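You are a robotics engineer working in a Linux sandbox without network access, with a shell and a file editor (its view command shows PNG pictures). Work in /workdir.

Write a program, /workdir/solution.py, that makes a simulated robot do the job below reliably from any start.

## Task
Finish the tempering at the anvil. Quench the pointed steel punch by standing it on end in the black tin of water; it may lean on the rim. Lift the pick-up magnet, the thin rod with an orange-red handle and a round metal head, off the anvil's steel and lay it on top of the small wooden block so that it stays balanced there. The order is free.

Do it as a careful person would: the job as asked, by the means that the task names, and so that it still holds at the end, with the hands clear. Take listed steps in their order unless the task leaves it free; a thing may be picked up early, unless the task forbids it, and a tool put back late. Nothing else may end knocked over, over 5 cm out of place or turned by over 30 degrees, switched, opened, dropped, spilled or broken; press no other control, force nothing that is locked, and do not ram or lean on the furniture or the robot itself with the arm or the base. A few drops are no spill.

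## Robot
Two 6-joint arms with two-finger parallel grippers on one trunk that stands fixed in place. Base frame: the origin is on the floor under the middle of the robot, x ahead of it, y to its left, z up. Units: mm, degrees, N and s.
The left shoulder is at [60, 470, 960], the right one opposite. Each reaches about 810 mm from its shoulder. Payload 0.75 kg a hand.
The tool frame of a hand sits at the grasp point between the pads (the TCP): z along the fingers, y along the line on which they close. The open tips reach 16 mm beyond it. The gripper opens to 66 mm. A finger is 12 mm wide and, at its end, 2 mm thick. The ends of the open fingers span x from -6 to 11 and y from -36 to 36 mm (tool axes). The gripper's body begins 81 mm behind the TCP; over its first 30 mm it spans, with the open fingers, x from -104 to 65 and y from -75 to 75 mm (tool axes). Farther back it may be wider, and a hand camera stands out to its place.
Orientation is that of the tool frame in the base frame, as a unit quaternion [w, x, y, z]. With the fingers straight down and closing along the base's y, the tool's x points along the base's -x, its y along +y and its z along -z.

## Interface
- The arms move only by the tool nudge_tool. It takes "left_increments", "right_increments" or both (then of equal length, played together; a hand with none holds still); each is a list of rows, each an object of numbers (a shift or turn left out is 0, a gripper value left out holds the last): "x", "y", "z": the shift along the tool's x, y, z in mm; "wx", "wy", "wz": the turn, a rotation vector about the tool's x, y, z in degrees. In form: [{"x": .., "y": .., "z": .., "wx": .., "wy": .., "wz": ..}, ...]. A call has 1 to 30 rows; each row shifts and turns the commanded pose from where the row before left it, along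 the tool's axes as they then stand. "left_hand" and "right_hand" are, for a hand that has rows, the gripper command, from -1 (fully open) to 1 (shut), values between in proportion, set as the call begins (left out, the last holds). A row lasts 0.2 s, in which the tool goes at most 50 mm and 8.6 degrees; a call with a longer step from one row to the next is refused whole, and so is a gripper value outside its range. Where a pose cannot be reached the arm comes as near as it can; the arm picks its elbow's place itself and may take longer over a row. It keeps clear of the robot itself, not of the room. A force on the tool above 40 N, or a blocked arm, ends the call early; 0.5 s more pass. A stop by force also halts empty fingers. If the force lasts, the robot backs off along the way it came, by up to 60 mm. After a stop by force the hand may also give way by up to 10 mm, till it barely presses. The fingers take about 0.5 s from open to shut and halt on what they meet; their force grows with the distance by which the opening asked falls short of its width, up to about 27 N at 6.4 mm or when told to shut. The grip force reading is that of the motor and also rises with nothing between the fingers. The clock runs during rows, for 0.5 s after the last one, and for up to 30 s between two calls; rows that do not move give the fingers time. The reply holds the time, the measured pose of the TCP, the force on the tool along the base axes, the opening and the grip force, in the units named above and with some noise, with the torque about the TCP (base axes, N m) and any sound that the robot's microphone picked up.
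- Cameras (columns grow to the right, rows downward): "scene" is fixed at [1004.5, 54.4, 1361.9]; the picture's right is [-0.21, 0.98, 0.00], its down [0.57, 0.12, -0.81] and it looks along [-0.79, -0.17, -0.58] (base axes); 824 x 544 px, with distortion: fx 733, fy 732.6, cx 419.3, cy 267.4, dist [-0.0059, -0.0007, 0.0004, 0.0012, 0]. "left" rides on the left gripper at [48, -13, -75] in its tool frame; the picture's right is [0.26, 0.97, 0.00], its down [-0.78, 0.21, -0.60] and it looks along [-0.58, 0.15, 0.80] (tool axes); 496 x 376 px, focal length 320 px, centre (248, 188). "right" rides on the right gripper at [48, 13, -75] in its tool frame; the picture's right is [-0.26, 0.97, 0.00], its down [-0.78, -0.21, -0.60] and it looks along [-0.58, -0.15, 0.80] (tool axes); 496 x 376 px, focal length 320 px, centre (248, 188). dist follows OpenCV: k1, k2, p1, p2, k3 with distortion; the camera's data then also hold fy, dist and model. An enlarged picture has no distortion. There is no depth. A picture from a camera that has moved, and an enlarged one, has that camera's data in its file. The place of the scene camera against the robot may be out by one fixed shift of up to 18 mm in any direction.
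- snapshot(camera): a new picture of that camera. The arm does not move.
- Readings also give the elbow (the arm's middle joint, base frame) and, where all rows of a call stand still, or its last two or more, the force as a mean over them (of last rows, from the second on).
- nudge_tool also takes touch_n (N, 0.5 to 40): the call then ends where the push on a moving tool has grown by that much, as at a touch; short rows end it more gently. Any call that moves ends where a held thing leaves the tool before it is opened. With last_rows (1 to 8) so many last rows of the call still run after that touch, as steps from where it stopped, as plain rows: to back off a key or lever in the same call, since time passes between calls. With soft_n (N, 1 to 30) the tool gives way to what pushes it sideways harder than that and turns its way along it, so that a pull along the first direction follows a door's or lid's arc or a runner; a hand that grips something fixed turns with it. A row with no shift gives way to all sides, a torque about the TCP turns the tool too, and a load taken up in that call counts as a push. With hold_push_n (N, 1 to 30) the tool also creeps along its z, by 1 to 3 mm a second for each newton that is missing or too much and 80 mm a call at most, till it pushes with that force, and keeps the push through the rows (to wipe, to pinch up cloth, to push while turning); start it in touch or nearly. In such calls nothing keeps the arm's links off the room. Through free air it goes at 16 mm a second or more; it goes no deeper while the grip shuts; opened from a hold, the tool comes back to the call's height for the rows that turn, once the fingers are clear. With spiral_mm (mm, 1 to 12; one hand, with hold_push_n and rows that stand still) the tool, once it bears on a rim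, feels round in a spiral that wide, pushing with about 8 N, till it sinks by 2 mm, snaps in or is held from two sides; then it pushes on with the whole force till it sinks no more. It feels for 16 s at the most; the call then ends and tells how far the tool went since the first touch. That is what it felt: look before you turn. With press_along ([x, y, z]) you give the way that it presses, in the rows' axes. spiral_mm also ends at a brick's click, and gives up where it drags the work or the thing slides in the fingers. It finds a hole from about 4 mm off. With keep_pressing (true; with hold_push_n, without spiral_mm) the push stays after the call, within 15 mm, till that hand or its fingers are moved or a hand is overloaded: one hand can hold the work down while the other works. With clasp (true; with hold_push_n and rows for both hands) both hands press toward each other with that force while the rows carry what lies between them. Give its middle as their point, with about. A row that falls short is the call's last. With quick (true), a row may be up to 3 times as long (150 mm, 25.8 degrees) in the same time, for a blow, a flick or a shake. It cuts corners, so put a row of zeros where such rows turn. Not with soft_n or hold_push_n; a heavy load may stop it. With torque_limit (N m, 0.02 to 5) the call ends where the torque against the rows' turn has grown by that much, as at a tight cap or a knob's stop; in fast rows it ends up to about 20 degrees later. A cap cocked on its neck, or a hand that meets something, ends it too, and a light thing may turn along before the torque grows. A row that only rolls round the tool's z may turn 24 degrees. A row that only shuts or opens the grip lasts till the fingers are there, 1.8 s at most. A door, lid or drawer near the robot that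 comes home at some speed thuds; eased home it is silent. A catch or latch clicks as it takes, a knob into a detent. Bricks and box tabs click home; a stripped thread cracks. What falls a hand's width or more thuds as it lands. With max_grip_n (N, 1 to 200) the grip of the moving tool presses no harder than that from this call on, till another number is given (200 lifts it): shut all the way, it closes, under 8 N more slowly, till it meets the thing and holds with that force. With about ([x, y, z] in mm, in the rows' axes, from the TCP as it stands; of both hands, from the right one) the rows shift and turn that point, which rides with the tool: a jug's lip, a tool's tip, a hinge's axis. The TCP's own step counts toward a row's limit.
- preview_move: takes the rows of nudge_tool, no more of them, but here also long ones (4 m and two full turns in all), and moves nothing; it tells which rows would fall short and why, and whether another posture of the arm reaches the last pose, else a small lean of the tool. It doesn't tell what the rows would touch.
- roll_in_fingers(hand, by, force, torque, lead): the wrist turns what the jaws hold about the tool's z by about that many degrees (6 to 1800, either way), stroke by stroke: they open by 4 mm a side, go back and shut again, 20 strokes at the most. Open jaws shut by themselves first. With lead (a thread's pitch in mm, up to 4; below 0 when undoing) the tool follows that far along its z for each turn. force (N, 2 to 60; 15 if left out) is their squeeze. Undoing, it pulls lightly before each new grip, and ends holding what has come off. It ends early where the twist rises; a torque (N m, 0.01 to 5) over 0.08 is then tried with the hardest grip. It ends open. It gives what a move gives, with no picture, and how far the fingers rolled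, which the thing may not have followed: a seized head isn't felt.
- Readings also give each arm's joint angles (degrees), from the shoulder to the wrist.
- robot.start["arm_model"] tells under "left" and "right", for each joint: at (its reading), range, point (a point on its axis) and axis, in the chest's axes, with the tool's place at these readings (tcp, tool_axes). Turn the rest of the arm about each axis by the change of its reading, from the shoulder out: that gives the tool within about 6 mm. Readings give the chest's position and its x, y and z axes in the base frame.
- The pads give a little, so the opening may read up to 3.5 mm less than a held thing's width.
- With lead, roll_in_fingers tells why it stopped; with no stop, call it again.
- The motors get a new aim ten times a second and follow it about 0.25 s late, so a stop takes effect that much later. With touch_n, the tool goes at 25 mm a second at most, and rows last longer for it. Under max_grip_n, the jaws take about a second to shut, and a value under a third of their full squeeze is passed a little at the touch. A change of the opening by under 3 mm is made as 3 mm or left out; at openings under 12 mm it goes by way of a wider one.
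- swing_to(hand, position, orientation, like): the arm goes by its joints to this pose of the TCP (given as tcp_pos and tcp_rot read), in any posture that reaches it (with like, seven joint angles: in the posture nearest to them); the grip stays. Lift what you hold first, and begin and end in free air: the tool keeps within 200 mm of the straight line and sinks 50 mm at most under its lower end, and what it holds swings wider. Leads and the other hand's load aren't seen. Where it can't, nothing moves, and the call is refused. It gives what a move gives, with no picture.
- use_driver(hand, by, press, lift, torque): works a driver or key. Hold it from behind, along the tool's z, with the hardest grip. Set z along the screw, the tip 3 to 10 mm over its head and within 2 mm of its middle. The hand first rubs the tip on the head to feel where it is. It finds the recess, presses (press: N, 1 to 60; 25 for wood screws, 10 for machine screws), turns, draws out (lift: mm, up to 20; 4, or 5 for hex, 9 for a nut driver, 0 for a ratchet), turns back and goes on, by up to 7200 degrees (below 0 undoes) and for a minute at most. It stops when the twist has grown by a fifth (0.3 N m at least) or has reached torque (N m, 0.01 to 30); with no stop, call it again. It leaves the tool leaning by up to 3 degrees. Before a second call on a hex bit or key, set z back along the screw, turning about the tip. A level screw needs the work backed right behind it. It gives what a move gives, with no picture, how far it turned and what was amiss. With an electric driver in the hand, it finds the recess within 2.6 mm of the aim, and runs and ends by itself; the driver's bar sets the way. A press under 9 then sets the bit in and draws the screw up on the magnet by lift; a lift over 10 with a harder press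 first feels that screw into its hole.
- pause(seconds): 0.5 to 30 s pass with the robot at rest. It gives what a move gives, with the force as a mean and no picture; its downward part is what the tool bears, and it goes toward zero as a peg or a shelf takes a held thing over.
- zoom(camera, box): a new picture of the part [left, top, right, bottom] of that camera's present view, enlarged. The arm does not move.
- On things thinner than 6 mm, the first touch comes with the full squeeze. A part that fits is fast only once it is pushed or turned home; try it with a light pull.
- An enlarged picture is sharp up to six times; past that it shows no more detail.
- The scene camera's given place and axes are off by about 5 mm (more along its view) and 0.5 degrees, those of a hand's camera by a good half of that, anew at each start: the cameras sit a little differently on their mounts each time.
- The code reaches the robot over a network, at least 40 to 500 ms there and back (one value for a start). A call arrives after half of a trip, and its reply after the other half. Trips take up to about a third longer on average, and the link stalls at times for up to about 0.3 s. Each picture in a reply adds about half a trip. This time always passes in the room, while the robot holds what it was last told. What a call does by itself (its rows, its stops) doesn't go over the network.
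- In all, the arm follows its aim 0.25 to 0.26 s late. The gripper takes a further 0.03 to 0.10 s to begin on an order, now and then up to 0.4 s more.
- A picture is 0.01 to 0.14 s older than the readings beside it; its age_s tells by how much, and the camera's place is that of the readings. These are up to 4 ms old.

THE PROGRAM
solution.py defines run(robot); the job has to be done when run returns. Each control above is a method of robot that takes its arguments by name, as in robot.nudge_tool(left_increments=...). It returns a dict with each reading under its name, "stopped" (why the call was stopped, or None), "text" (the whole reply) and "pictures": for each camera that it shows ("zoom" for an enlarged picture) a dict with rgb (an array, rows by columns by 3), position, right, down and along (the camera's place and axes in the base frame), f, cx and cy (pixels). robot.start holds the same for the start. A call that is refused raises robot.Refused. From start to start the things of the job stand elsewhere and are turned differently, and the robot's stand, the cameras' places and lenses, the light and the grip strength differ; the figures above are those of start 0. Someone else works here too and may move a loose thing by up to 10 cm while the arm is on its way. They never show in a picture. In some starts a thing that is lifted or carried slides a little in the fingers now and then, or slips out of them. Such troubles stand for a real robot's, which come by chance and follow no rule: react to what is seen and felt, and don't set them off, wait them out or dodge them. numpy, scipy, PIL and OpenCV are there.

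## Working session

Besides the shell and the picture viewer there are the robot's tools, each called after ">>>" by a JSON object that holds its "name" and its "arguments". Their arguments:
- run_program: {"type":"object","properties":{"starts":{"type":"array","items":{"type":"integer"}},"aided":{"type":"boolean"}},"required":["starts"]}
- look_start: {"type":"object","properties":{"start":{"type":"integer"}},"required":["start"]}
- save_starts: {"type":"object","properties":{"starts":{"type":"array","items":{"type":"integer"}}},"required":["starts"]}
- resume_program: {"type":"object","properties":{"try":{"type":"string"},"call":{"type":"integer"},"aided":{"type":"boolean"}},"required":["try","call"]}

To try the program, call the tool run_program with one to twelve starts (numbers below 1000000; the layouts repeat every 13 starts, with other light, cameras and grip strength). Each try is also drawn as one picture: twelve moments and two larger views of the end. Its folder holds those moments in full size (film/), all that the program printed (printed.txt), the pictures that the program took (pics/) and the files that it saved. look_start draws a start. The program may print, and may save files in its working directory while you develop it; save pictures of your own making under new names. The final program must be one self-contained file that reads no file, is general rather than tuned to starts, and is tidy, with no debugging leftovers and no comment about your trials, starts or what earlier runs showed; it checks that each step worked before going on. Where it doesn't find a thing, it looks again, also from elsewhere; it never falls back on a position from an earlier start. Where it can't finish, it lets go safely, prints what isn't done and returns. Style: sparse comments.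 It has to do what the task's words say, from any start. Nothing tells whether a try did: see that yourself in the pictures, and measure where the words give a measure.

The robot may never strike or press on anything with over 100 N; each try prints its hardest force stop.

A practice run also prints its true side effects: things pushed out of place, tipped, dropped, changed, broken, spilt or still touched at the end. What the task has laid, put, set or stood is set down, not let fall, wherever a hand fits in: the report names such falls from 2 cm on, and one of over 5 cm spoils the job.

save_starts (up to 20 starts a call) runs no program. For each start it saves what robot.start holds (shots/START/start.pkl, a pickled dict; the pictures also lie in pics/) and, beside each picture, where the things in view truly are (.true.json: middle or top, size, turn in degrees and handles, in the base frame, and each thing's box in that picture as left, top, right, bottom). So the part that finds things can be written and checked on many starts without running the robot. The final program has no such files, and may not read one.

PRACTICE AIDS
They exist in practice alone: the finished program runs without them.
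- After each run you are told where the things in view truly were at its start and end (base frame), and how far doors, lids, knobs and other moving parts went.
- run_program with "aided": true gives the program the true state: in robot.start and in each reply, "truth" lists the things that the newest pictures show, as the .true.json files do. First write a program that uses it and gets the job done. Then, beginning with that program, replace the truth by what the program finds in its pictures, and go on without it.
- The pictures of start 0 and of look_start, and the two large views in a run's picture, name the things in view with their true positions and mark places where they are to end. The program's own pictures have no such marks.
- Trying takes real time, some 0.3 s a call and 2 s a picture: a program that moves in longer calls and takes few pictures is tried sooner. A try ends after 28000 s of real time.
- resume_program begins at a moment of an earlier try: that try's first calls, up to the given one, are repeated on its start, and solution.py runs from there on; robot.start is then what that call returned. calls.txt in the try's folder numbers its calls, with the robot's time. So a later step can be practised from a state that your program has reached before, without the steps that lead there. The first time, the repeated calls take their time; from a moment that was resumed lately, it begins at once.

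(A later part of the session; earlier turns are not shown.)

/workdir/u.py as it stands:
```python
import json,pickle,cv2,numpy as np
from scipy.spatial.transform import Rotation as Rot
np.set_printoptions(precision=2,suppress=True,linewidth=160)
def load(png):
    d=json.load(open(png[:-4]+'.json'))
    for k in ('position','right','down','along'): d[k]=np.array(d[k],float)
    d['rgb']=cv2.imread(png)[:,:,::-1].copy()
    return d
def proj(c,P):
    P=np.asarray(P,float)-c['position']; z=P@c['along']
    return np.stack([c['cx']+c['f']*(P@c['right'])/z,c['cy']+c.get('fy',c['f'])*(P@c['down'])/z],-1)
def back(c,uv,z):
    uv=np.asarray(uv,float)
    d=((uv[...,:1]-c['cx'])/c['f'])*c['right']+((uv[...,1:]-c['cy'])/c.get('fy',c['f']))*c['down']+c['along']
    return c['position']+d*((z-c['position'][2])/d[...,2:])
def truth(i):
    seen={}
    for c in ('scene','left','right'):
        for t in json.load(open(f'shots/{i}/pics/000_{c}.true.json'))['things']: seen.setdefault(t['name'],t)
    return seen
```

```bash
cd /workdir && cat src/b_view.py src/c_belief.py
```

```text
class View:
    """One picture, with its colour and edge maps."""

    BINS = 12

    def __init__(self, camera, picture):
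        self.camera = camera
        rgb = np.ascontiguousarray(picture["rgb"])
        self.focal = np.array([picture["f"], picture.get("fy", picture["f"])], float)
        self.centre = np.array([picture["cx"], picture["cy"]]) - 0.5
        if picture.get("dist") is not None:
            matrix = np.column_stack([np.vstack([np.diag(self.focal), [0, 0]]), [*self.centre, 1]])
            rgb = cv2.undistort(rgb, matrix, np.array(picture["dist"], float))
        axes = np.column_stack([picture[k] for k in ("right", "down", "along")])
        self.given = Rotation.from_matrix(axes).as_matrix(), np.array(picture["position"], float)
        self.pose = self.given
        self.size = np.array(rgb.shape[1::-1])
        self.hidden = np.zeros(rgb.shape[:2], np.uint8)
        lab = cv2.cvtColor(rgb.astype(np.float32) / 255, cv2.COLOR_RGB2Lab)
        self.lab = cv2.GaussianBlur(lab, (0, 0), 1.0)
        tone = self.lab * np.float32([1, 1.3, 1.3])
        tone[..., 0] = 45 * np.log(tone[..., 0] + 12)
        self.slope = [cv2.Sobel(tone, cv2.CV_32F, *d) / 8 for d in ((1, 0), (0, 1))]
        self.edge_maps = {}
        self.learn_colours({}, 0)

    def project(self, points, pose=None):
        local = carry(inverse(pose or self.pose), points)
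        return local[..., :2] / np.maximum(local[..., 2:], 5.0) * self.focal + self.centre

    def depth(self, points):
        return (points - self.pose[1]) @ self.pose[0][:, 2]

    def scale(self, points):
        """Pixels to the millimetre at these points."""
        return self.focal[0] / np.maximum(self.depth(points), 60.0)

    def index(self, pixels):
        u, v = np.moveaxis(np.clip(np.rint(pixels), 0, self.size - 1).astype(np.int32), -1, 0)
        return v, u

    def shows(self, pixels, hidden=None):
        inside = ((pixels > 3) & (pixels < self.size - 4)).all(-1)
        return inside & ((self.hidden if hidden is None else hidden)[self.index(pixels)] == 0)

    def cover(self, mask, points, margin):
        """Paint a convex body, grown by some pixels, into a mask."""
        depth = self.depth(points)
        front, back = points[depth > 8], points[depth <= 8]
        if not len(front):
            return
        if len(back):
            share = (self.depth(front)[:, None] - 8) / (self.depth(front)[:, None] - self.depth(back))
            front = np.vstack([front, (front[:, None] + share[..., None] * (back - front[:, None])).reshape(-1, 3)])
        hull = cv2.convexHull(np.clip(self.project(front), -2e4, 2e4).astype(np.int32))
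        cv2.fillConvexPoly(mask, hull, 1)
        cv2.polylines(mask, [hull], True, 1, int(2 * margin))

    def masked_by(self, poses):
        mask = self.hidden.copy()
        for name, pose in poses.items():
            for part in SHAPES[name]:
                self.cover(mask, carry(pose, part), 3)
        return mask

    def in_sight(self, points, others):
        """Which points are in the picture and hidden by neither an arm nor these things."""
        seen = self.shows(self.project(points)) & (self.depth(points) > 30)
        rays = self.pose[1] - points
        steps = np.minimum(np.arange(4, 300, 4.0), length(rays)[:, None])
        rays = points[:, None] + steps[..., None] * unit(rays)[:, None]
        for name, pose in others.items():
            seen &= distance_to(name, pose, rays).min(1) > 1
        return seen

    @staticmethod
    def crossing(gx, gy, normal):
        """Clearness, 0 to 1, and steepness of an edge that runs across this normal."""
        nx, ny = normal[..., :1], normal[..., 1:]
        across, along = length(gx * nx + gy * ny), length(gx * ny - gy * nx)
        edge = np.maximum(across - along, 0) ** 2
        return edge / (edge + 1.5 ** 2), across

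    def edges(self, pixels, normal, slack):
        """Clearness of the edges within some pixels of these places."""
        if slack not in self.edge_maps:
            angles = np.arange(self.BINS) * np.pi / self.BINS
            maps = [self.crossing(*self.slope, np.float32([np.cos(a), np.sin(a)]))[0] for a in angles]
            wide = [cv2.dilate(m, np.ones((2 * (slack // 2) + 1,) * 2)) for m in maps]
            self.edge_maps[slack] = np.stack([cv2.GaussianBlur(m, (0, 0), 0.3 + slack / 2.5) for m in wide])
        way = np.rint(bearing(normal) * self.BINS / 180).astype(int) % self.BINS
        return self.edge_maps[slack][(way, *self.index(pixels))]

    def nearest_edges(self, pixels, normal, reach):
        """For each place the best edge along its normal: how far out it lies and how clear it is."""
        steps = np.linspace(-1, 1, 33)
        offsets = steps * reach[:, None]
        lines = (pixels[:, None] + offsets[..., None] * normal[:, None]).astype(np.float32)
        gx, gy = (cv2.remap(g, lines[..., 0], lines[..., 1], cv2.INTER_LINEAR) for g in self.slope)
        clear, steep = self.crossing(gx, gy, normal[:, None])
        peak = np.pad((steep[:, 1:-1] >= steep[:, :-2]) & (steep[:, 1:-1] > steep[:, 2:]), ((0, 0), (1, 1)))
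        best = np.arange(len(pixels)), np.argmax(peak * clear * np.exp(-0.7 * steps ** 2), axis=1)
        return offsets[best], (clear * peak)[best]

    def trace(self, line, pose):
        """Evenly spaced points of a line on a thing, with their normals in the picture."""
        placed = carry(pose, line)
        step = np.diff(self.project(placed), axis=0)
        way = np.r_[0, np.cumsum(length(step) + 1e-6)]
        count = int(np.clip(way[-1] / 5, 8, 100))
        at = (np.arange(count) + 0.5) * way[-1] / count
        k = np.searchsorted(way, at) - 1
        share = (at - way[k]) / (way[k + 1] - way[k])
        depth = np.maximum(self.depth(placed), 5.0)
        share = share * depth[k] / (share * depth[k] + (1 - share) * depth[k + 1])
        return line[k] + share[:, None] * (line[k + 1] - line[k]), unit(step[k, ::-1] * [1, -1])

    def contour(self, body, pose):
        hull = cv2.convexHull(self.project(carry(pose, body)).astype(np.float32), returnPoints=False)[:, 0]
        return self.trace(body[np.r_[hull, hull[0]]], pose)

    def outline(self, name, pose):
        """Points of a thing's edges in its own frame, their outward normals, and which bound its main colour."""
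        pieces = [self.contour(part, pose) for part in SHAPES[name]]
        if name == "tin":
            wall = pieces[0][0][:, 2] < TIN_HEIGHT - 6
            rim, normal = self.contour(lathe([(TIN_HEIGHT, RIM_RADIUS)], 36, 2), pose)
            out = BEAD * normal @ self.pose[0][:, :2].T @ pose[0]
            pieces = [part_of(pieces[0], wall), (rim + out, normal), (rim - out, -normal)]
        points, normals = (np.vstack(column) for column in zip(*pieces))
        return points, normals, np.arange(len(points)) < len(pieces[0][0])

    def learn_colours(self, poses, level):
        """Map how well each pixel suits each thing, and the anvil's face as it looks round the things on it."""
        light, a, b = np.moveaxis(self.lab, -1, 0)
        chroma, hue = np.hypot(a, b) / (light + 16), np.degrees(np.arctan2(b, a))
        grey = np.clip((0.32 - chroma) / 0.1, 0, 1)
        self.face = None
        rings = [carry(p, lathe([(0, 22 if n in LENGTH else 48)], 24, 2) + MIDDLE[n])
                 for n, p in poses.items() if abs(p[1][2] - level - RISE[n]) < 6]
        if rings:
            pixels = self.project(np.vstack(rings) * [1, 1, 0] + UP * level)
            colours = self.lab[self.index(pixels[self.shows(pixels, self.masked_by(poses))])]
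            if len(colours) >= 6:
                colour = np.median(colours[colours[:, 0] >= np.percentile(colours[:, 0], 35)], axis=0)
                tint = length(self.lab[..., 1:] / (self.lab[..., :1] + 16) - colour[1:] / (colour[0] + 16))
                shade = np.log((light + 16) / (colour[0] + 16))
                self.face = np.exp(-0.5 * ((tint / 0.075) ** 2 + (shade / 0.25) ** 2))
                grey = grey * (1 - self.face)
        self.suits = {"magnet": np.clip((chroma - 0.2) / 0.25, 0, 1) * np.clip((24 - np.abs(hue - 40)) / 8, 0, 1),
                      "block": np.clip((chroma - 0.22) / 0.15, 0, 1) * np.clip((24 - np.abs(hue - 77)) / 8, 0, 1),
                      "tin": grey, "punch": grey}

    def merit(self, name, pixels, normal, main, scale, edges, on_anvil=True):
        """How well each outline point is borne out by its edge and by the colours on both sides."""
        if name not in SHAPES or (name == "punch" and not on_anvil):
            return edges
        step = 4 * scale[:, None] * normal
        inner, outer = self.suits[name][self.index(pixels - step)], self.index(pixels + step)
        if self.face is None or name in ("magnet", "block"):
            contrast = inner - self.suits[name][outer]
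        else:
            contrast = inner * (0.4 + 0.6 * self.face[outer])
        return np.where(main, (edges + contrast) / 2, edges * 0.8)

    def best_shift(self, name, pose, shifts, hidden=None, others=None):
        """Score and pose of the likeliest of these shifts of a thing."""
        points, normal, main = (column[::2] for column in self.outline(name, pose))
        points = carry(pose, points)
        scale = self.scale(points)
        pixels = self.project(points + shifts[:, None])
        seen = self.shows(pixels, hidden)
        if others:
            seen &= self.in_sight(points, others)
        edges = self.edges(pixels, normal, int(np.clip(round(2.2 * scale.mean()), 2, 6)))
        merit = self.merit(name, pixels, normal, main, scale, edges, others is None)
        score = (merit * seen + 0.3 * ~seen).mean(1) * (seen.mean(1) > 0.3)
        return score.max(), shifted(pose, shifts[score.argmax()])

    def search(self, name, others, level, area):
        """Scores and poses of a thing that rests within an area (x0, x1, y0, y1) at this level."""
        hidden = self.masked_by({n: p for n, p in others.items() if name == "punch" or n != "block"})
        spots = grid(np.arange(*area[:2], 3.0), np.arange(*area[2:], 3.0), (level,))
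        scale = np.median(self.scale(spots))
        core = self.project(spots + UP * {"magnet": 8, "punch": 11, "block": 45, "tin": 60}[name])
        likely = cv2.GaussianBlur(self.suits[name], (0, 0), 2.5 * scale)[self.index(core)] > 0.3
        keep = likely & self.shows(core, hidden) & (self.depth(spots) > 50)
        if self.face is not None and name in ("punch", "tin"):
            near = cv2.blur(self.face, (int(scale * (50 if name == "punch" else 130)),) * 2)
            keep &= near[self.index(self.project(spots))] > 0.12
        spots = spots[keep]
        headings = {"magnet": range(0, 360, 4), "punch": range(0, 360, 5), "block": range(0, 180, 10), "tin": [0]}
        cells = np.unique(spots[:, :2] // 120, axis=0, return_inverse=True)[1].ravel()
        found = []
        for cell, heading in itertools.product(np.unique(cells), headings[name]):
            here = spots[cells == cell]
            x, y, _ = here.mean(0)
            shifts = here - here.mean(0) + about("z", heading)[:, 0] * (25 if name == "magnet" else 0)
            found.append(self.best_shift(name, resting(name, x, y, heading, level), shifts, hidden))
        return found

    def search_tin(self, tin):
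        """Scores and poses of the punch as it may lean in the tin."""
        found = []
        for heading, lean in grid(range(0, 360, 8), range(0, 41, 5)):
            turn = about("z", heading) @ about("y", 90 - lean)
            slope = np.radians(lean)
            out = (TIN_HEIGHT - TIN_FLOOR) * np.tan(slope) + RISE["punch"] / np.cos(slope) + BEAD - RIM_RADIUS
            tip = tin[1] + about("z", heading) @ [out if lean else 0, 0, TIN_FLOOR]
            shifts = grid(*[np.arange(-2, 3) * (2.0 if lean else 12.0)] * 2, (0,))
            found.append(self.best_shift("punch", (turn, tip - LENGTH["punch"] * turn[:, 0]), shifts,
                                         others={"tin": tin}))
        return found

    def search_hand(self, name, pose, tool):
        """Scores and poses of a rod that may have slid or swung between the pads."""
        found = []
        for angle in range(-60, 61, 4):
            turn = spin(angle * tool[0][:, 1])
            swung = turn @ pose[0], tool[1] + turn @ (pose[1] - tool[1])
            shifts = grid(np.arange(-30, 31, 2), (0,), np.arange(-6, 7, 3)) @ swung[0].T
            found.append(self.best_shift(name, swung, shifts, others={}))
        return found


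ARM_SPREAD = [1.4, 0.6, 1.0, 3.0, 2.6, 2.6]
PRIOR = {"scene": [11, 11, 11, 0.5, 0.5, 0.5], "shot": [0.6, 0.6, 0.6, 0.1, 0.1, 0.1], "level": [2.0],
         "left": ARM_SPREAD, "right": ARM_SPREAD,
         "left mount": [2.2, 2.4, 3.6, 0.3, 0.3, 0.3], "right mount": [2.2, 2.4, 3.6, 0.3, 0.3, 0.3],
         **{name: [0.0] * 6 for name in SHAPES}}


def flat_spread(name, mm, degrees):
    """Spread of a thing's pose that leaves it flat on what bears it."""
    return [mm, mm, 0.4, 0, 0.3 if name in LENGTH else 0, 0 if name == "tin" else degrees]


class Belief:
    """Kalman estimate of where the things, the cameras and the hands truly are.

    The state holds the errors of the scene camera, of the joints' readings, of the hand cameras'
    mounts, of the anvil's height and of each thing's pose. `where` tells what bears each thing.
    """

    def __init__(self):
        ends = np.cumsum([len(spread) for spread in PRIOR.values()])
        self.slot = {key: slice(end - len(PRIOR[key]), end) for key, end in zip(PRIOR, ends)}
        self.mean = np.zeros(ends[-1])
        self.cov = np.diag(np.concatenate(list(PRIOR.values())) ** 2)
        self.joints, self.opening, self.anchor, self.where = {}, {}, {}, {}

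    def value(self, key, state=None):
        return (self.mean if state is None else state)[..., self.slot[key]]

    def error(self, key, state):
        value = self.value(key, state)
        return spin(value[..., 3:]), value[..., :3]

    def loosen(self, key, spread):
        self.cov[self.slot[key], self.slot[key]] += np.diag(np.square(spread))

    def reset(self, key, spread):
        self.mean[self.slot[key]] = self.cov[self.slot[key]] = self.cov[:, self.slot[key]] = 0
        self.loosen(key, spread)

    def note_arm(self, side, joints, opening):
        self.loosen(side, 0.02 * np.sqrt(np.abs(joints - self.joints.get(side, joints))))
        self.joints[side], self.opening[side] = joints, opening

    def level(self):
        return ANVIL_HEIGHT + self.value("level")[0]

    def tool(self, side, state=None):
        return tool_at(side, self.joints[side] + self.value(side, state))

    def support(self, where, state=None):
        if where in SHOULDER:
            return self.tool(where, state)
        return np.eye(3), UP * self.value("level", state)

    def put(self, name, pose, where, spread):
        self.anchor[name], self.where[name] = chain(inverse(self.support(where)), pose), where
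        self.reset(name, spread)

    def forget(self, name):
        self.anchor.pop(name, None)
        self.where.pop(name, None)

    def pose(self, name, state=None):
        if name in SHOULDER:
            return self.tool(name, state)
        turn, shift = self.error(name, state)
        own = turn, shift + MIDDLE[name] - turn @ MIDDLE[name]
        return chain(self.support(self.where[name], state), chain(self.anchor[name], own))

    def poses(self, *but):
        return {name: self.pose(name) for name in self.anchor if name not in but}

    def held_by(self, side):
        return next((name for name, where in self.where.items() if where == side), None)

    def camera(self, view, state=None):
        if view.camera == "scene":
            turn, shift = self.error("scene", state)
            return turn @ view.given[0], view.given[1] + shift
        mount = chain(inverse(tool_at(view.camera, self.joints[view.camera])), view.given)
        mount = chain(chain(mount, self.error(view.camera + " mount", state)), self.error("shot", state))
        return chain(self.tool(view.camera, state), mount)

    def arm(self, side):
        return arm_parts(side, self.joints[side] + self.value(side), self.opening[side])

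    def settle(self, view):
        """Give a picture its camera's pose, the mask of the arms and its colours."""
        view.pose = self.camera(view)
        view.hidden[:] = 0
        for side in SHOULDER:
            for part in self.arm(side)[:2 if side == view.camera else None]:
                view.cover(view.hidden, part, 3 if side == view.camera else 3 + 6 * view.scale(part).min())
        view.learn_colours(self.poses(), self.level())

    def traces(self, view, names):
        """For each thing of which enough shows: its outline points, normals and colour marks."""
        traces = {}
        for name in names:
            pose = self.pose(name)
            if name in SHOULDER:
                edge = FINGER_EDGE + [0, self.opening[name] / 2, 0]
                pieces = [view.trace(edge * [1, s, 1], pose) for s in (-1, 1)]
                points, normal = (np.vstack(column) for column in zip(*pieces))
                traces[name] = points, normal, np.zeros(len(points), bool)
            elif view.depth(middle_of(name, pose)) > 30:
                outline = view.outline(name, pose)
                seen = view.in_sight(carry(pose, outline[0]), self.poses(name))
                if seen.mean() > 0.22 and seen.sum() >= 10:
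                    traces[name] = tuple(column[seen] for column in outline)
        return traces

    def pixels(self, view, traces, state):
        points = [carry(self.pose(name, state), trace[0]) for name, trace in traces.items()]
        return view.project(np.concatenate(points, -2), self.camera(view, state))

    def merit(self, view, name, trace, pixels, edges):
        scale = view.scale(carry(self.pose(name), trace[0]))
        return view.merit(name, pixels, *trace[1:], scale, edges, self.where.get(name) == "anvil")

    def linearise(self, view, traces, root):
        """Pixels of the outlines, and their shift for one deviation along each column of the covariance's root."""
        pixels = self.pixels(view, traces, self.mean + 1e-3 * np.vstack([0 * self.mean, root.T]))
        return pixels[0], (pixels[1:] - pixels[0]) / 1e-3

    def align(self, view, traces, root):
        """Try all of the three errors that move the outlines most; gives the best, in deviations."""
        pixels, slope = self.linearise(view, traces, root)
        ways, sizes, moves = np.linalg.svd(slope.reshape(len(slope), -1), full_matrices=False)
        spans = 3.2 * sizes[:3] / np.sqrt(len(pixels))
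        slack = next((s for s in (2, 3, 4, 5) if np.prod(2 * (spans // s) + 1) < 9000), 6)
        trials = grid(*[np.arange(-(span // slack), span // slack + 1) * slack * 3.2 / span for span in spans])
        pixels = pixels + ((trials * sizes[:3]) @ moves[:3]).reshape(len(trials), -1, 2)
        merits, start = [], 0
        for name, trace in traces.items():
            own = pixels[:, start:start + len(trace[0]):2]
            start += len(trace[0])
            trace = tuple(column[::2] for column in trace)
            merit = self.merit(view, name, trace, own, view.edges(own, trace[1], slack))
            merits.append(np.where(view.shows(own) | (name in SHOULDER), merit, 0.25))
        score = np.hstack(merits).mean(1) - 0.006 * length(trials) ** 2
        return ways[:, :3] @ trials[score.argmax()]

    def fitted(self, view, names, align=True):
        """A new estimate, drawn to these things' edges in the picture, and how well each then fits (0 to 1)."""
        new = copy.deepcopy(self)
        new.reset("shot", PRIOR["shot"])
        values, vectors = np.linalg.eigh(new.cov)
        root = (vectors * np.sqrt(np.maximum(values, 0)))[:, values > 1e-9]
        prior, step = new.mean.copy(), np.zeros(root.shape[1])
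        view.pose = new.camera(view)
        traces = new.traces(view, names)
        if traces and align:
            step = new.align(view, traces, root)
        for reach in (3.5, 3.0, 2.2, 1.6, 1.2, 1.0):
            new.mean = prior + root @ step
            view.pose = new.camera(view)
            traces = new.traces(view, names) if reach > 2 else traces
            if not traces:
                return self, {}
            pixels, slope = new.linearise(view, traces, root)
            normal = np.vstack([trace[1] for trace in traces.values()])
            scale = np.concatenate([view.scale(carry(new.pose(n), t[0])) for n, t in traces.items()])
            crowd = np.concatenate([np.full(len(t[0]), 1 + len(t[0]) / 20) for t in traces.values()])
            noise = 0.6 + 0.35 * scale
            offset, clear = view.nearest_edges(pixels, normal, 1.8 * reach * noise)
            slope = (slope * normal).sum(-1).T
            start, miss = step, offset
            for _ in range(3):
                weight = clear / (1 + (miss / (reach * noise)) ** 2) / (noise ** 2 * crowd)
                information = np.eye(len(step)) + slope.T @ (weight[:, None] * slope)
                step = np.linalg.solve(information, slope.T @ (weight * (offset + slope @ start)))
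                miss = offset - slope @ (step - start)
        new.mean, new.cov = prior + root @ step, root @ np.linalg.solve(information, root.T)
        view.pose = new.camera(view)
        bounds = np.cumsum([len(trace[0]) for trace in traces.values()])[:-1]
        edges = np.split(clear * np.exp(-0.5 * (miss / noise) ** 2), bounds)
        return new, {name: new.merit(view, name, trace, own, edge).mean()
                     for (name, trace), own, edge in zip(traces.items(), np.split(pixels, bounds), edges)}
```

```bash
cd /workdir && cat src/d_arm.py src/z_dev.py d.sh ov.py build.sh; ls runs | tail -20; sh d.sh 013_start8 looks | head -60
```

```text
class Arm:
    """Moves one hand to true poses, leading each joint by what its friction and load hold it back.

    `leads` holds that angle for a falling and for a growing joint angle, and `way` runs from -1 to 1 between them.
    """

    def __init__(self, job, side):
        self.job, self.side = job, side
        self.read(job.robot.start)
        self.aim = self.target = self.joints
        self.way = np.zeros(6)
        self.leads = np.array([[-0.12, -2.4, -0.1, -0.1, -0.5, -0.2], [0.12, 0.25, 0.5, 0.2, -0.1, 0.1]])

    @property
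    def tool(self):
        return self.job.belief.tool(self.side)

    def read(self, reply):
        w, *xyz = reply[f"{self.side}_tcp_rot"]
        tool = Rotation.from_quat([*xyz, w]).as_matrix(), np.array(reply[f"{self.side}_tcp_pos"], float)
        self.joints, self.opening = joints_for(self.side, tool), reply[f"{self.side}_opening"]
        self.job.belief.note_arm(self.side, self.joints, self.opening)

    def send(self, rows, **options):
        """Play some rows; tells whether they ran to their end."""
        reply = self.job.robot.nudge_tool(**{f"{self.side}_increments": rows}, **options)
        for arm in self.job.arms.values():
            arm.read(reply)
        if reply["stopped"]:
            self.aim = self.target = self.joints
            self.way = np.zeros(6)
        return not reply["stopped"]

    def jaws(self, opening, wait=2):
        grip = {f"{self.side}_hand": float(np.clip(1 - 2 * opening / FULL_OPENING, -1, 1))}
        if not any(self.send([{}] * wait, **grip) for _ in range(3)):
            raise Trouble(f"the {self.side} fingers are blocked")

    def staggered(self, path):
        """The same way, but with a nearly straight arm the shoulder rises first and sinks last.

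        Turning against each other there, shoulder and elbow have their friction read as a great force.
        """
        raised = path.copy()
        shoulder, elbow = raised[:, 1], raised[:, 2]
        for i in range(len(path) - 1):
            if elbow[i + 1] < min(elbow[i], 52) and np.ptp(elbow) > 1.5:
                shoulder[i + 1] = min(shoulder[i:i + 2])
        for i in reversed(range(len(path) - 1)):
            if elbow[i] < min(elbow[i + 1], 66):
                shoulder[i] = min(shoulder[i:i + 2])
        turn, wrist = tool_at(self.side, path)[0], links(self.side, raised)[1]
        return np.vstack([path[0], joints_for(self.side, (turn, wrist + HAND * turn[..., 2])), path[-1]])

    def aims(self, path):
        """What to command so that the joints follow a path."""
        aims = [self.aim]
        for here, there in zip(path, path[1:]):
            move = there - here
            self.way = np.clip(self.way + move / 0.15, -1, 1)
            idle, busy = (1, 2) if abs(move[1]) < abs(move[2]) else (2, 1)
            if here[2] < 66 and abs(move[idle]) < 0.01 < abs(move[busy]) and self.way[1] * self.way[2] < 0:
                self.way[idle] = 0.4 * self.way[busy]
            lead = (self.leads[0] * (1 - self.way) + self.leads[1] * (1 + self.way)) / 2
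            aims += [here + lead, there + lead]
        return np.array(aims)

    def increments(self, joints):
        tools = tool_at(self.side, joints)
        turn, shift = chain(inverse(part_of(tools, np.s_[:-1])), part_of(tools, np.s_[1:]))
        return shift, spin_of(turn)

    def play(self, path, step):
        """Pass through these joint readings, by at most `step` mm a row; tells whether that ran to its end."""
        aims = self.aims(self.staggered(path))
        shift, turn = self.increments(aims)
        time = np.r_[0, np.cumsum(np.maximum(length(shift) / step, length(turn) / min(7.0, 2 + step / 5)) + 1e-9)]
        at = np.linspace(0, time[-1], int(time[-1]) + 2)
        aims = np.column_stack([np.interp(at, time, joint) for joint in aims.T])
        rows = [dict(zip(("x", "y", "z", "wx", "wy", "wz"), row)) for row in np.hstack(self.increments(aims)).tolist()]
        rows.append({})
        self.aim, self.target = aims[-1], path[-1]
        return all(self.send(rows[first:first + 30]) for first in range(0, len(rows), 30))

    def learn_leads(self, start):
        trust = np.tile(np.minimum(0.4 + np.abs(self.joints - start) / 10, 0.8), (2, 1))
        trust[:, 1] *= (self.way[1] == [-1, 1]) & (self.joints[1] > 25)
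        self.leads += trust * np.clip(self.target - self.joints, -1.5, 1.5)

    def follow(self, path, step):
        """Pass through these true joint angles in free air, going on where friction has caused a stop."""
        path, start = path - self.job.belief.value(self.side), self.joints
        for _ in range(5):
            held = self.opening
            if self.play(path, step):
                return self.learn_leads(start)
            if self.opening < held - 4:
                break
            onward = min(length(path - self.joints).argmin() + 1, len(path) - 1)
            path, step = np.vstack([self.joints, path[onward:]]), 0.7 * step
        raise Trouble(f"the {self.side} arm was stopped")

    def line_to(self, goal):
        turn, place = tool_at(self.side, self.target + self.job.belief.value(self.side))
        share = np.linspace(0, 1, int(length(goal[1] - place) / 10) + 2)[:, None]
        path = joints_for(self.side, (spin(share * spin_of(goal[0] @ turn.T)) @ turn, place + share * (goal[1] - place)))
        if leeway(path).min() < min(-15, leeway(self.joints) - 3):
            raise Trouble(f"the {self.side} arm can't reach that far")
        return path

    def rise(self, height, step=10):
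        goal = shifted(self.tool, height * UP)
        self.target = self.joints
        for _ in range(3):
            self.follow(self.line_to(goal), step)
            if goal[1][2] - self.tool[1][2] < 0.4 * height:
                return

    def sink(self, goal, until, slack=0.0):
        """Lower the hand upon a pose, to this height above it; tells whether something held it back."""
        level = height = self.tool[1][2] - goal[1][2]
        while height > until + slack:
            step = 4 if height > level + 4 else np.clip(level - max(until, 0) - 3 * (not slack), 3, 24)
            level, start, before = level - step, self.joints, height
            ran = self.play(self.line_to(shifted(goal, level * UP)) - self.job.belief.value(self.side), 3 + step / 4)
            height = self.tool[1][2] - goal[1][2]
            if height > level + (6 if height < 5 else 10) and before - height < 2 or level < until - 20:
                return True
            if ran and before - height > 0.6 * step:
                self.learn_leads(start)
        return False

    def ease(self):
        """Stop pressing on what the hand has met."""
        self.way = np.zeros(6)
        self.play(self.joints[None], 10)


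# ---- development wrapper ----
import pickle, time, traceback, sys
np.set_printoptions(precision=1, suppress=True, linewidth=200)
DEV = {'log': [], 'truth': {}, 'f': None, 't': 0}
def say(*a): print(f"{DEV['t']:5.0f}", *a, file=DEV['f'], flush=True)
class Spy:
    def __init__(s, robot): s.r = robot; s.start = robot.start; s.Refused = robot.Refused; s.note('start', {}, robot.start)
    def note(s, name, kw, r):
        DEV['log'].append((name, kw, r)); DEV['t'] = r.get('t', DEV['t'])
        for t in r.get('truth') or []: DEV['truth'][t['name']] = t
        if r.get('stopped'): say('STOPPED', r['stopped'].replace('(the readings are from after the stop); the commanded pose is now the measured one', ''), [joints_for(d, (Rotation.from_quat(np.roll(r[d + '_tcp_rot'], -1)).as_matrix(), np.array(r[d + '_tcp_pos'])))[1:3].round() for d in SHOULDER if d + '_increments' in kw])
        if name == 'nudge_tool':
            extra = [l for l in r['text'].split('\n') if l.strip() and not l.startswith(('left_', 'right_', 'chest', 't:', 'left joints', 'right joints'))]
            extra = [l for l in extra if not l.startswith(('stops so far', 'stopped in'))]
            if extra: say('TEXT', extra)
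            for side in SHOULDER:
                f = length(np.array(r[side + '_contact_force'], float))
                if side + '_increments' in kw: DEV['fmax'] = max(DEV.get('fmax', 0), f)
    def __getattr__(s, name):
        def call(**kw):
            r = getattr(s.r, name)(**kw); s.note(name, kw, r); return r
        return call
def true_middle(name):
    T = DEV['truth']
    try:
        if name == 'magnet': return np.array(T['magnet handle']['centre']) + 37.5 * unit(np.array(T['magnet handle']['axis']))
        if name == 'punch': return np.array(T['stout centre punch']['centre'])
        return np.array(T[{'tin': 'old tin', 'block': 'timber block'}[name]]['centre']) - UP * {'tin': 44, 'block': 30}[name]
    except KeyError: return None
def wrap(cls, meth, after):
    old = getattr(cls, meth)
    def new(s, *a, **k):
        try: r = old(s, *a, **k)
        except Trouble as e:
            if not getattr(e, 'told', 0): say('TROUBLE', e); e.told = 1
            raise
        after(s, r, *a, **k); return r
    setattr(cls, meth, new)
_fitted = Belief.fitted
def fitted(s, view, names, align=True):
    new, fits = _fitted(s, view, names, align)
    view.notes = getattr(view, 'notes', []) + [('' if align else '?' + new.where.get(names[0], '')[:1]) + ' '.join(f'{n[:3]}{v:.2f}'.replace('0.', '.') for n, v in fits.items())]
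    return new, fits
Belief.fitted = fitted
def after_take_in(s, good, view, *doubted):
    errs = []
    for n, p in s.belief.poses().items():
        t = true_middle(n); m = p[1] + 58 * p[0][:, 0] if n == 'punch' else middle_of(n, p)
        errs.append(f"{n[:3]}@{s.belief.where[n][0]}" + ('' if t is None else str((m - t).round().astype(int).tolist()).replace(' ', '')))
    k = sum(len(r['pictures']) > 0 for _, _, r in DEV['log'])
    say(f'look#{k}', view.camera, '|'.join(view.notes), '=>', ' '.join(errs), 'lead %.2f' % s.point_lead)
    DEV.setdefault('views', []).append((k, view.camera, view.pose, s.belief.poses(), copy.deepcopy(s.belief)))
wrap(Lookout, 'take_in', after_take_in)
def rel(pose, tool):
    g = chain(inverse(pose), tool); z = g[0][:, 2]
    return f"s={g[1][0]:.0f} a={np.degrees(np.arcsin(z[0])):.0f} r={np.degrees(np.arctan2(z[1], -z[2])):.0f} flip={g[0][0, 0] > 0}"
wrap(Planner, 'choose_grip', lambda s, r, n: say('grip', n, r[0], rel(s.belief.pose(n), r[1]), 'lee %.0f' % leeway(joints_for(r[0], r[1]))))
wrap(Planner, 'choose_place', lambda s, r, n, *a: say('place', n, r[0], middle_of(n, r[1]).round(), 'h=%.0f' % bearing(r[1][0][:, 0])))
wrap(Arm, 'sink', lambda s, r, goal, until, *a: say('sink', until, r, 'at', s.tool[1] - goal[1], 'rot %.1f' % length(spin_of(goal[0] @ s.tool[0].T)), 'Fmax %.0f' % DEV.pop('fmax', 0)))
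wrap(Arm, 'jaws', lambda s, r, o, *a: o == 0 and say('shut', s.opening))
for m in ('take', 'leave', 'step', 'recover'): wrap(Job, m, lambda *a, **k: None)
_run = run
def run(robot):
    DEV.update(log=[], truth={}, f=open('dev.txt', 'w'), t=0, views=[]); t = time.process_time()
    try: _run(Spy(robot))
    except Exception: say(traceback.format_exc()); print('CRASH', traceback.format_exc()[-300:])
    finally:
        say('calls', len(DEV['log']), 'cpu %.0f' % (time.process_time() - t)); DEV['f'].close()
        pickle.dump(DEV['log'], open('log.pkl', 'wb'))
        pickle.dump([(k, c, p, P, dict(b.__dict__)) for k, c, p, P, b in DEV['views']], open('views.pkl', 'wb'))
# compact log: sh d.sh RUN [looks]
if [ -n "$2" ]; then sed -E 's/\|\?[a-z]*\.?[0-9.]*//g; s/(mag|blo|tin|pun)@/\1/g' runs/$1/dev.txt | sed 's/  */ /g' | cut -c1-170; else grep -v 'look#' runs/$1/dev.txt | sed 's/  */ /g' | cut -c1-170; fi
# overlay beliefs on a run's pictures: python3 ov.py RUN k1 k2 ... -> v/ov.png
import sys,pickle
exec(open('clean.py').read())
run=sys.argv[1]; log=pickle.load(open(f'runs/{run}/log.pkl','rb')); views=pickle.load(open(f'runs/{run}/views.pkl','rb'))
pics=[r['pictures'] for _,_,r in log if r['pictures']]
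out=[]
for k in map(int,sys.argv[2:]):
    kk,cam,pose,P,b=next(v for v in views if v[0]==k); p=pics[k-1]; p=p.get('zoom') or p[cam]
    v=View(cam,p); v.pose=pose; img=np.ascontiguousarray(p['rgb'][...,::-1]).copy(); s=640/img.shape[1]; img=cv2.resize(img,None,fx=s,fy=s,interpolation=cv2.INTER_CUBIC if s>1 else cv2.INTER_AREA)
    for n,ps in P.items():
        if v.depth(middle_of(n,ps))<30: continue
        for u in v.project(carry(ps,v.outline(n,ps)[0]))[::2]: cv2.circle(img,tuple(((u+.5)*s).astype(int).tolist()),1,(0,255,0),-1)
    cv2.putText(img,f'#{k} {cam}',(5,18),0,.6,(0,255,255),2); out.append(np.pad(img,((0,max(0,486-len(img))),(0,0),(0,0)))[:486])
if len(out)%2 and len(out)>1: out.append(0*out[0])
cv2.imwrite('v/ov.png',out[0] if len(out)==1 else np.vstack([np.hstack(out[i:i+2]) for i in range(0,len(out),2)]))
cd /workdir; cat src/[a-f]_*.py > clean.py; if [ "$1" = final ]; then cp clean.py solution.py; else cat clean.py src/z_dev.py > solution.py; fi; python3 -c "import solution" && wc -l solution.py
008_start10
008_start8
009_start0
010_start0
011_start0
011_start1
012_start2
012_start3
012_start4
012_start5
012_start6
012_start7
013_start10
013_start11
013_start12
013_start2
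013_start20
013_start5
013_start8
013_start9
 0 look#1 scene => maga[-2,4,0] bloa[-3,7,0] tina[-3,8,0] puna[165,211,0] lead 0.02
 9 look#2 scene mag.71 blo.89 tin.68 pun.55 => maga[-1,2,0] bloa[-2,5,0] tina[-1,5,0] puna[166,207,0] lead 0.03
 9 look#3 scene mag.72 blo.89 tin.75 pun.54 => maga[0,2,0] bloa[-2,4,0] tina[-1,5,0] puna[167,207,0] lead 0.03
 9 look#4 scene mag.48 tin.63 pun.52 => maga[0,1,0] bloa[-1,4,0] tina[0,4,0] puna[167,206,0] lead 0.03
 9 grip magnet left s=75 a=-42 r=0 flip=True lee 7
 21 look#5 left blo.91 => maga[-1,-7,0] bloa[-2,-5,0] tina[-1,-5,0] puna[166,197,0] lead 0.03
 21 look#6 scene mag.79 blo.89 pun.55 => maga[0,-7,0] bloa[-2,-5,0] tina[-1,-5,0] puna[166,197,0] lead 0.04
 27 sink 32 False at [-1.5 -1.2 31.8] rot 0.4 Fmax 22
 27 look#7 left blo.92 => maga[2,-10,0] bloa[1,-7,0] tina[1,-7,0] puna[169,195,0] lead 0.04
 27 look#8 scene mag.85 blo.89 pun.56 => maga[2,-10,0] bloa[1,-7,0] tina[1,-7,0] puna[168,195,0] lead 0.04
 32 sink 20 False at [ 0.3 -1.8 20.3] rot 0.4 Fmax 24
 36 sink -1.0 True at [ 1.7 -1.3 1. ] rot 0.4 Fmax 22
 39 shut 14.0
 43 place magnet block [463. -89. 788.] h=110
 48 look#9 left mag.67 => magl[2,-10,2] bloa[1,-7,0] tina[1,-7,0] puna[168,195,0] lead 0.04
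 48 look#10 scene mag.97 blo.86 tin.66 => magl[2,-10,2] bloa[0,-7,0] tina[1,-7,0] puna[168,195,0] lead 0.04
 51 sink 18 False at [-0.5 -0.2 18.6] rot 0.4 Fmax 17
 56 sink -8 True at [ 2.4 -2.6 2.2] rot 0.9 Fmax 26
 58 look#11 left mag.64 => magl[1,-12,2] bloa[0,-7,0] tina[0,-8,0] puna[167,195,0] lead 0.04
 58 look#12 scene mag.98 blo.83 tin.68 => magl[1,-12,2] bloa[-1,-8,0] tina[0,-8,0] puna[167,194,0] lead 0.04
 67 look#13 left => magb[0,-12,0] bloa[-1,-8,0] tina[0,-8,0] puna[167,194,0] lead 0.04
 67 look#14 scene mag.96 blo.88 tin.71 => magb[0,-11,0] bloa[-1,-9,0] tina[-1,-9,1] puna[166,193,0] lead 0.04
 67 grip punch left s=56 a=0 r=-10 flip=False lee 6
 78 look#15 left pun.26| => magb[0,-11,0] bloa[-1,-9,0] tina[-1,-9,1] puna[166,193,0] lead 0.04
 78 look#16 scene tin.60 pun.53 => magb[0,-11,0] bloa[-1,-9,0] tina[-1,-9,1] puna[166,193,0] lead 0.04
 86 sink 32 False at [-0.2 0.8 31. ] rot 0.3 Fmax 9
 86 look#17 left pun.27| => magb[0,-11,0] bloa[-1,-9,0] tina[-1,-9,1] puna[166,193,0] lead 0.04
 86 look#18 scene tin.61 pun.53 => magb[0,-11,0] bloa[-1,-9,0] tina[0,-10,1] puna[166,193,-1] lead 0.02
 91 sink 20 False at [-0.8 -0. 20.5] rot 0.1 Fmax 8
 95 sink 2.5 False at [ 1.1 -1.1 -0.5] rot 0.2 Fmax 24
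 97 shut 0.0
 99 TROUBLE the fingers missed the punch
 108 look#19 scene tin.64 pun.53 => magb[0,-11,0] bloa[-1,-9,0] tina[0,-10,1] puna[166,193,-1] lead 0.02
 108 grip punch left s=56 a=0 r=-10 flip=False lee 6
 118 look#20 left pun.27| => magb[0,-11,0] bloa[-1,-9,0] tina[0,-10,1] puna[166,193,-1] lead 0.02
 118 look#21 scene tin.61 pun.53 => magb[0,-11,0] bloa[-1,-9,0] tina[0,-10,1] puna[166,194,-1] lead 0.02
 125 sink 32 False at [-0.7 -2. 32.8] rot 0.2 Fmax 19
 125 look#22 left pun.29| => magb[0,-11,0] bloa[-1,-9,0] tina[0,-10,1] puna[166,194,-1] lead 0.02
 125 look#23 scene tin.61 pun.53 => magb[0,-11,0] bloa[-1,-9,0] tina[0,-10,1] puna[166,194,-1] lead 0.01
 130 sink 20 False at [ 0.8 -0.5 22.9] rot 0.4 Fmax 7
 135 sink 2.5 False at [ 3.8 -0.3 0.7] rot 0.7 Fmax 23
 137 shut 0.0
 138 TROUBLE the fingers missed the punch
 148 look#24 scene tin.64 pun.53 => magb[0,-11,0] bloa[-1,-9,0] tina[0,-10,1] puna[166,194,-1] lead 0.02
 148 grip punch left s=56 a=0 r=-10 flip=False lee 6
 157 look#25 left pun.26| => magb[0,-11,0] bloa[-1,-9,0] tina[0,-10,1] puna[166,194,-1] lead 0.02
 157 look#26 scene tin.61 pun.53 => magb[0,-11,0] bloa[-1,-9,0] tina[0,-10,1] puna[166,194,-1] lead 0.02
 164 sink 32 False at [-0.8 -1.8 32. ] rot 0.1 Fmax 14
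 164 look#27 left pun.30| => magb[0,-11,0] bloa[-1,-9,0] tina[0,-10,1] puna[166,194,-1] lead 0.02
 164 look#28 scene tin.62 pun.55 => magb[0,-11,0] bloa[-1,-9,0] tina[0,-10,2] puna[166,194,-1] lead 0.01
 170 sink 20 False at [ 0.2 -0.8 20.9] rot 0.5 Fmax 7
 172 sink 2.5 False at [0.3 0.8 2.1] rot 0.2 Fmax 25
 175 shut 0.0
 176 TROUBLE the fingers missed the punch
 185 look#29 scene tin.65 pun.53 => magb[0,-10,0] bloa[-1,-8,0] tina[0,-9,2] puna[167,190,-2] lead 0.00
 185 grip punch left s=22 a=48 r=0 flip=False lee 7
 194 look#30 left blo.66 => magb[0,-10,0] bloa[-1,-8,0] tina[0,-9,2] puna[167,190,-2] lead 0.00
 194 look#31 scene tin.62 pun.53 => magb[0,-10,0] bloa[-1,-8,0] tina[0,-9,2] puna[167,190,-2] lead 0.00
 201 sink 32 False at [ 1.5 -1.8 33.7] rot 0.9 Fmax 20
 201 look#32 left pun.24| => magb[0,-10,0] bloa[-1,-8,0] tina[0,-9,2] puna[167,190,-2] lead 0.00
```

```bash
cd /workdir && python3 ov.py 013_start8 1 2 4 15 && head -4 runs/013_start8/dev.txt | cut -c1-400; ls shots | head -60; ls shots/8 shots/8/pics
```

```text
    0 look#1 scene |?amag.72|?amag.58|?amag.40|?amag.52|?ablo.88|?ablo.26|?ablo.31|?ablo.29|?atin.58|?atin.21|?atin.24|?atin.25|?apun.56|?apun.54|?apun.55|?apun.50|?apun.55|?apun.53 => mag@a[-2,4,0] blo@a[-3,7,0] tin@a[-3,8,0] pun@a[165,211,0] lead 0.02
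    9 look#2 scene mag.71 blo.89 tin.68 pun.55|?amag.71|?amag.54|?amag.29|?amag.27|?ablo.89|?ablo.28|?atin.69|?apun.54|?apun.52|?apun.54|?apun.49|?apun.55|?apun.54 => mag@a[-1,2,0] blo@a[-2,5,0] tin@a[-1,5,0] pun@a[166,207,0] lead 0.03
    9 look#3 scene mag.72 blo.89 tin.75 pun.54|?amag.72|?amag.52|?amag.40|?amag.26|?apun.56|?apun.56 => mag@a[0,2,0] blo@a[-2,4,0] tin@a[-1,5,0] pun@a[167,207,0] lead 0.03
    9 look#4 scene mag.48 tin.63 pun.52|?apun.53|?apun.53|?apun.46|?apun.46|?apun.53|?apun.53 => mag@a[0,1,0] blo@a[-1,4,0] tin@a[0,4,0] pun@a[167,206,0] lead 0.03
0
1
10
11
12
13
14
15
16
17
18
19
2
20
21
22
23
24
25
26
27
28
29
3
30
31
32
33
34
35
36
37
38
39
4
40
41
42
43
44
45
46
47
48
49
5
50
51
52
6
7
8
9
shots/8:
pics
start.pkl

shots/8/pics:
000_left.json
000_left.png
000_left.true.json
000_right.json
000_right.png
000_right.true.json
000_scene.json
000_scene.png
000_scene.true.json
```

View /workdir/v/ov.png

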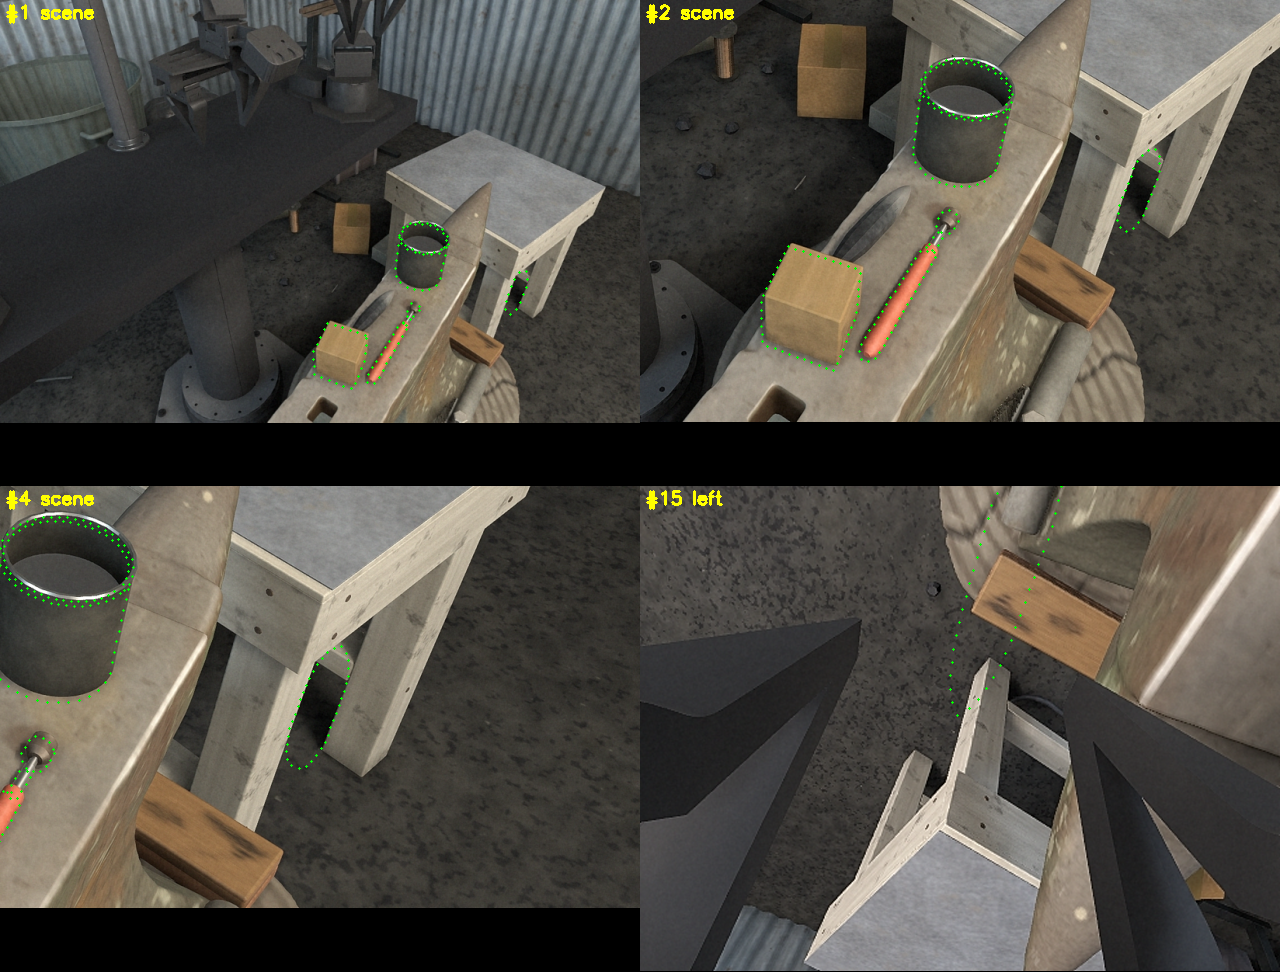

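```bash
cd /workdir && cat t_search.py | head -40; python3 - <<'E'
import json,numpy as np
np.set_printoptions(precision=0,suppress=True,linewidth=200)
for s in list(range(13))+[13,26,39,21,34,47]:
    T={}
    for c in ('scene','left','right'):
        d=json.load(open(f'shots/{s}/pics/000_{c}.true.json'))
        d=d if isinstance(d,list) else d.get('things',d)
        for t in d: T[t['name']]=t
    if s==0: print(T.keys()); print({k:v for k,v in T.items() if 'anvil' in k})
    g=lambda n:np.array(T[n]['centre'][:2]) if n in T else np.full(2,np.nan)
    m=g('magnet handle')+37.5*np.array(T['magnet handle']['axis'][:2]) if 'magnet handle' in T else np.full(2,np.nan)
    print(s,'tin',g('old tin'),'block',g('timber block'),'punch',g('stout centre punch'),'mag',m)
E
```

```text
import sys,time
exec(open('src/a_base.py').read()); exec(open('src/b_view.py').read())
from u import load,truth
np.set_printoptions(precision=2,suppress=True,linewidth=160)
def true_places(T):
    m=T['magnet handle']; h=unit(m['axis']); c=np.array(T['pick-up magnet']['centre'])-h*36.5
    return {'magnet':(c[0],c[1],np.degrees(np.arctan2(h[1],h[0]))),'block':(*T['timber block']['centre'][:2],T['timber block']['yaw']),'tin':(*T['old tin']['centre'][:2],0),'punch':(*T['stout centre punch']['centre'][:2],T['stout centre punch']['yaw'])}
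if __name__=='__main__':
  for i in map(int,sys.argv[1:]):
    v=View(load(f'shots/{i}/pics/000_scene.png')); TP=true_places(truth(i)); poses={}; t=time.time(); line=f'{i}:'
    for n in NAMES:
        c=v.search(n,poses,720.,(330,700,-430,350))
        if not c: line+=f' {n} NONE'; continue
        s,x,y,h=c[0]; per={'block':180,'tin':1e-3}.get(n,360)
        d=np.hypot(x-TP[n][0],y-TP[n][1]); dh=(h-TP[n][2]+per/2)%per-per/2
        line+=f" {n} {s:.2f}/{c[1][0] if len(c)>1 else 0:.2f} d{d:.0f} h{dh:.0f}{' BAD' if d>35 or abs(dh)>20 else ''} |"
        poses[n]=resting(n,x,y,h,720.)
    print(line,f'{time.time()-t:.1f}s',flush=True)
dict_keys(['stout centre punch', 'old tin', 'pick-up magnet', 'timber block', 'gas forge plug', 'magnet inner tube', 'magnet handle', 'gas forge cord'])
{}
0 tin [478. 128.] block [ 514. -268.] punch [445. -20.] mag [500. -30.]
1 tin [441. 118.] block [ 505. -264.] punch [445. -20.] mag [500. -30.]
2 tin [461. 133.] block [ 494. -261.] punch [432. -26.] mag [500. -30.]
3 tin [539.  94.] block [ 506. -184.] punch [495. -70.] mag [550. -80.]
4 tin [507. 152.] block [ 532. -168.] punch [492. -43.] mag [550. -30.]
5 tin [478. 177.] block [ 482. -110.] punch [445.  30.] mag [500.  20.]
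6 tin [475. 160.] block [ 485. -120.] punch [445.  30.] mag [500.  20.]
7 tin [500. 205.] block [ 513. -110.] punch [495.  69.] mag [550.  20.]
8 tin [452. 165.] block [462. -82.] punch [445.  30.] mag [500.  20.]
9 tin [534. 133.] block [ 528. -246.] punch [499. -49.] mag [550. -30.]
10 tin [482. 184.] block [ 534. -172.] punch [445.  30.] mag [500.  20.]
11 tin [495.  59.] block [ 492. -300.] punch [445. -70.] mag [500. -80.]
12 tin [450. 176.] block [ 533. -125.] punch [445.  30.] mag [500.  20.]
13 tin [478. 128.] block [ 514. -268.] punch [445. -20.] mag [500. -30.]
26 tin [478. 128.] block [ 514. -268.] punch [445. -20.] mag [500. -30.]
39 tin [478. 128.] block [ 514. -268.] punch [445. -20.] mag [500. -30.]
21 tin [452. 165.] block [462. -82.] punch [445.  30.] mag [500.  20.]
34 tin [452. 165.] block [462. -82.] punch [445.  30.] mag [500.  20.]
47 tin [452. 165.] block [462. -82.] punch [445.  30.] mag [500.  20.]
```

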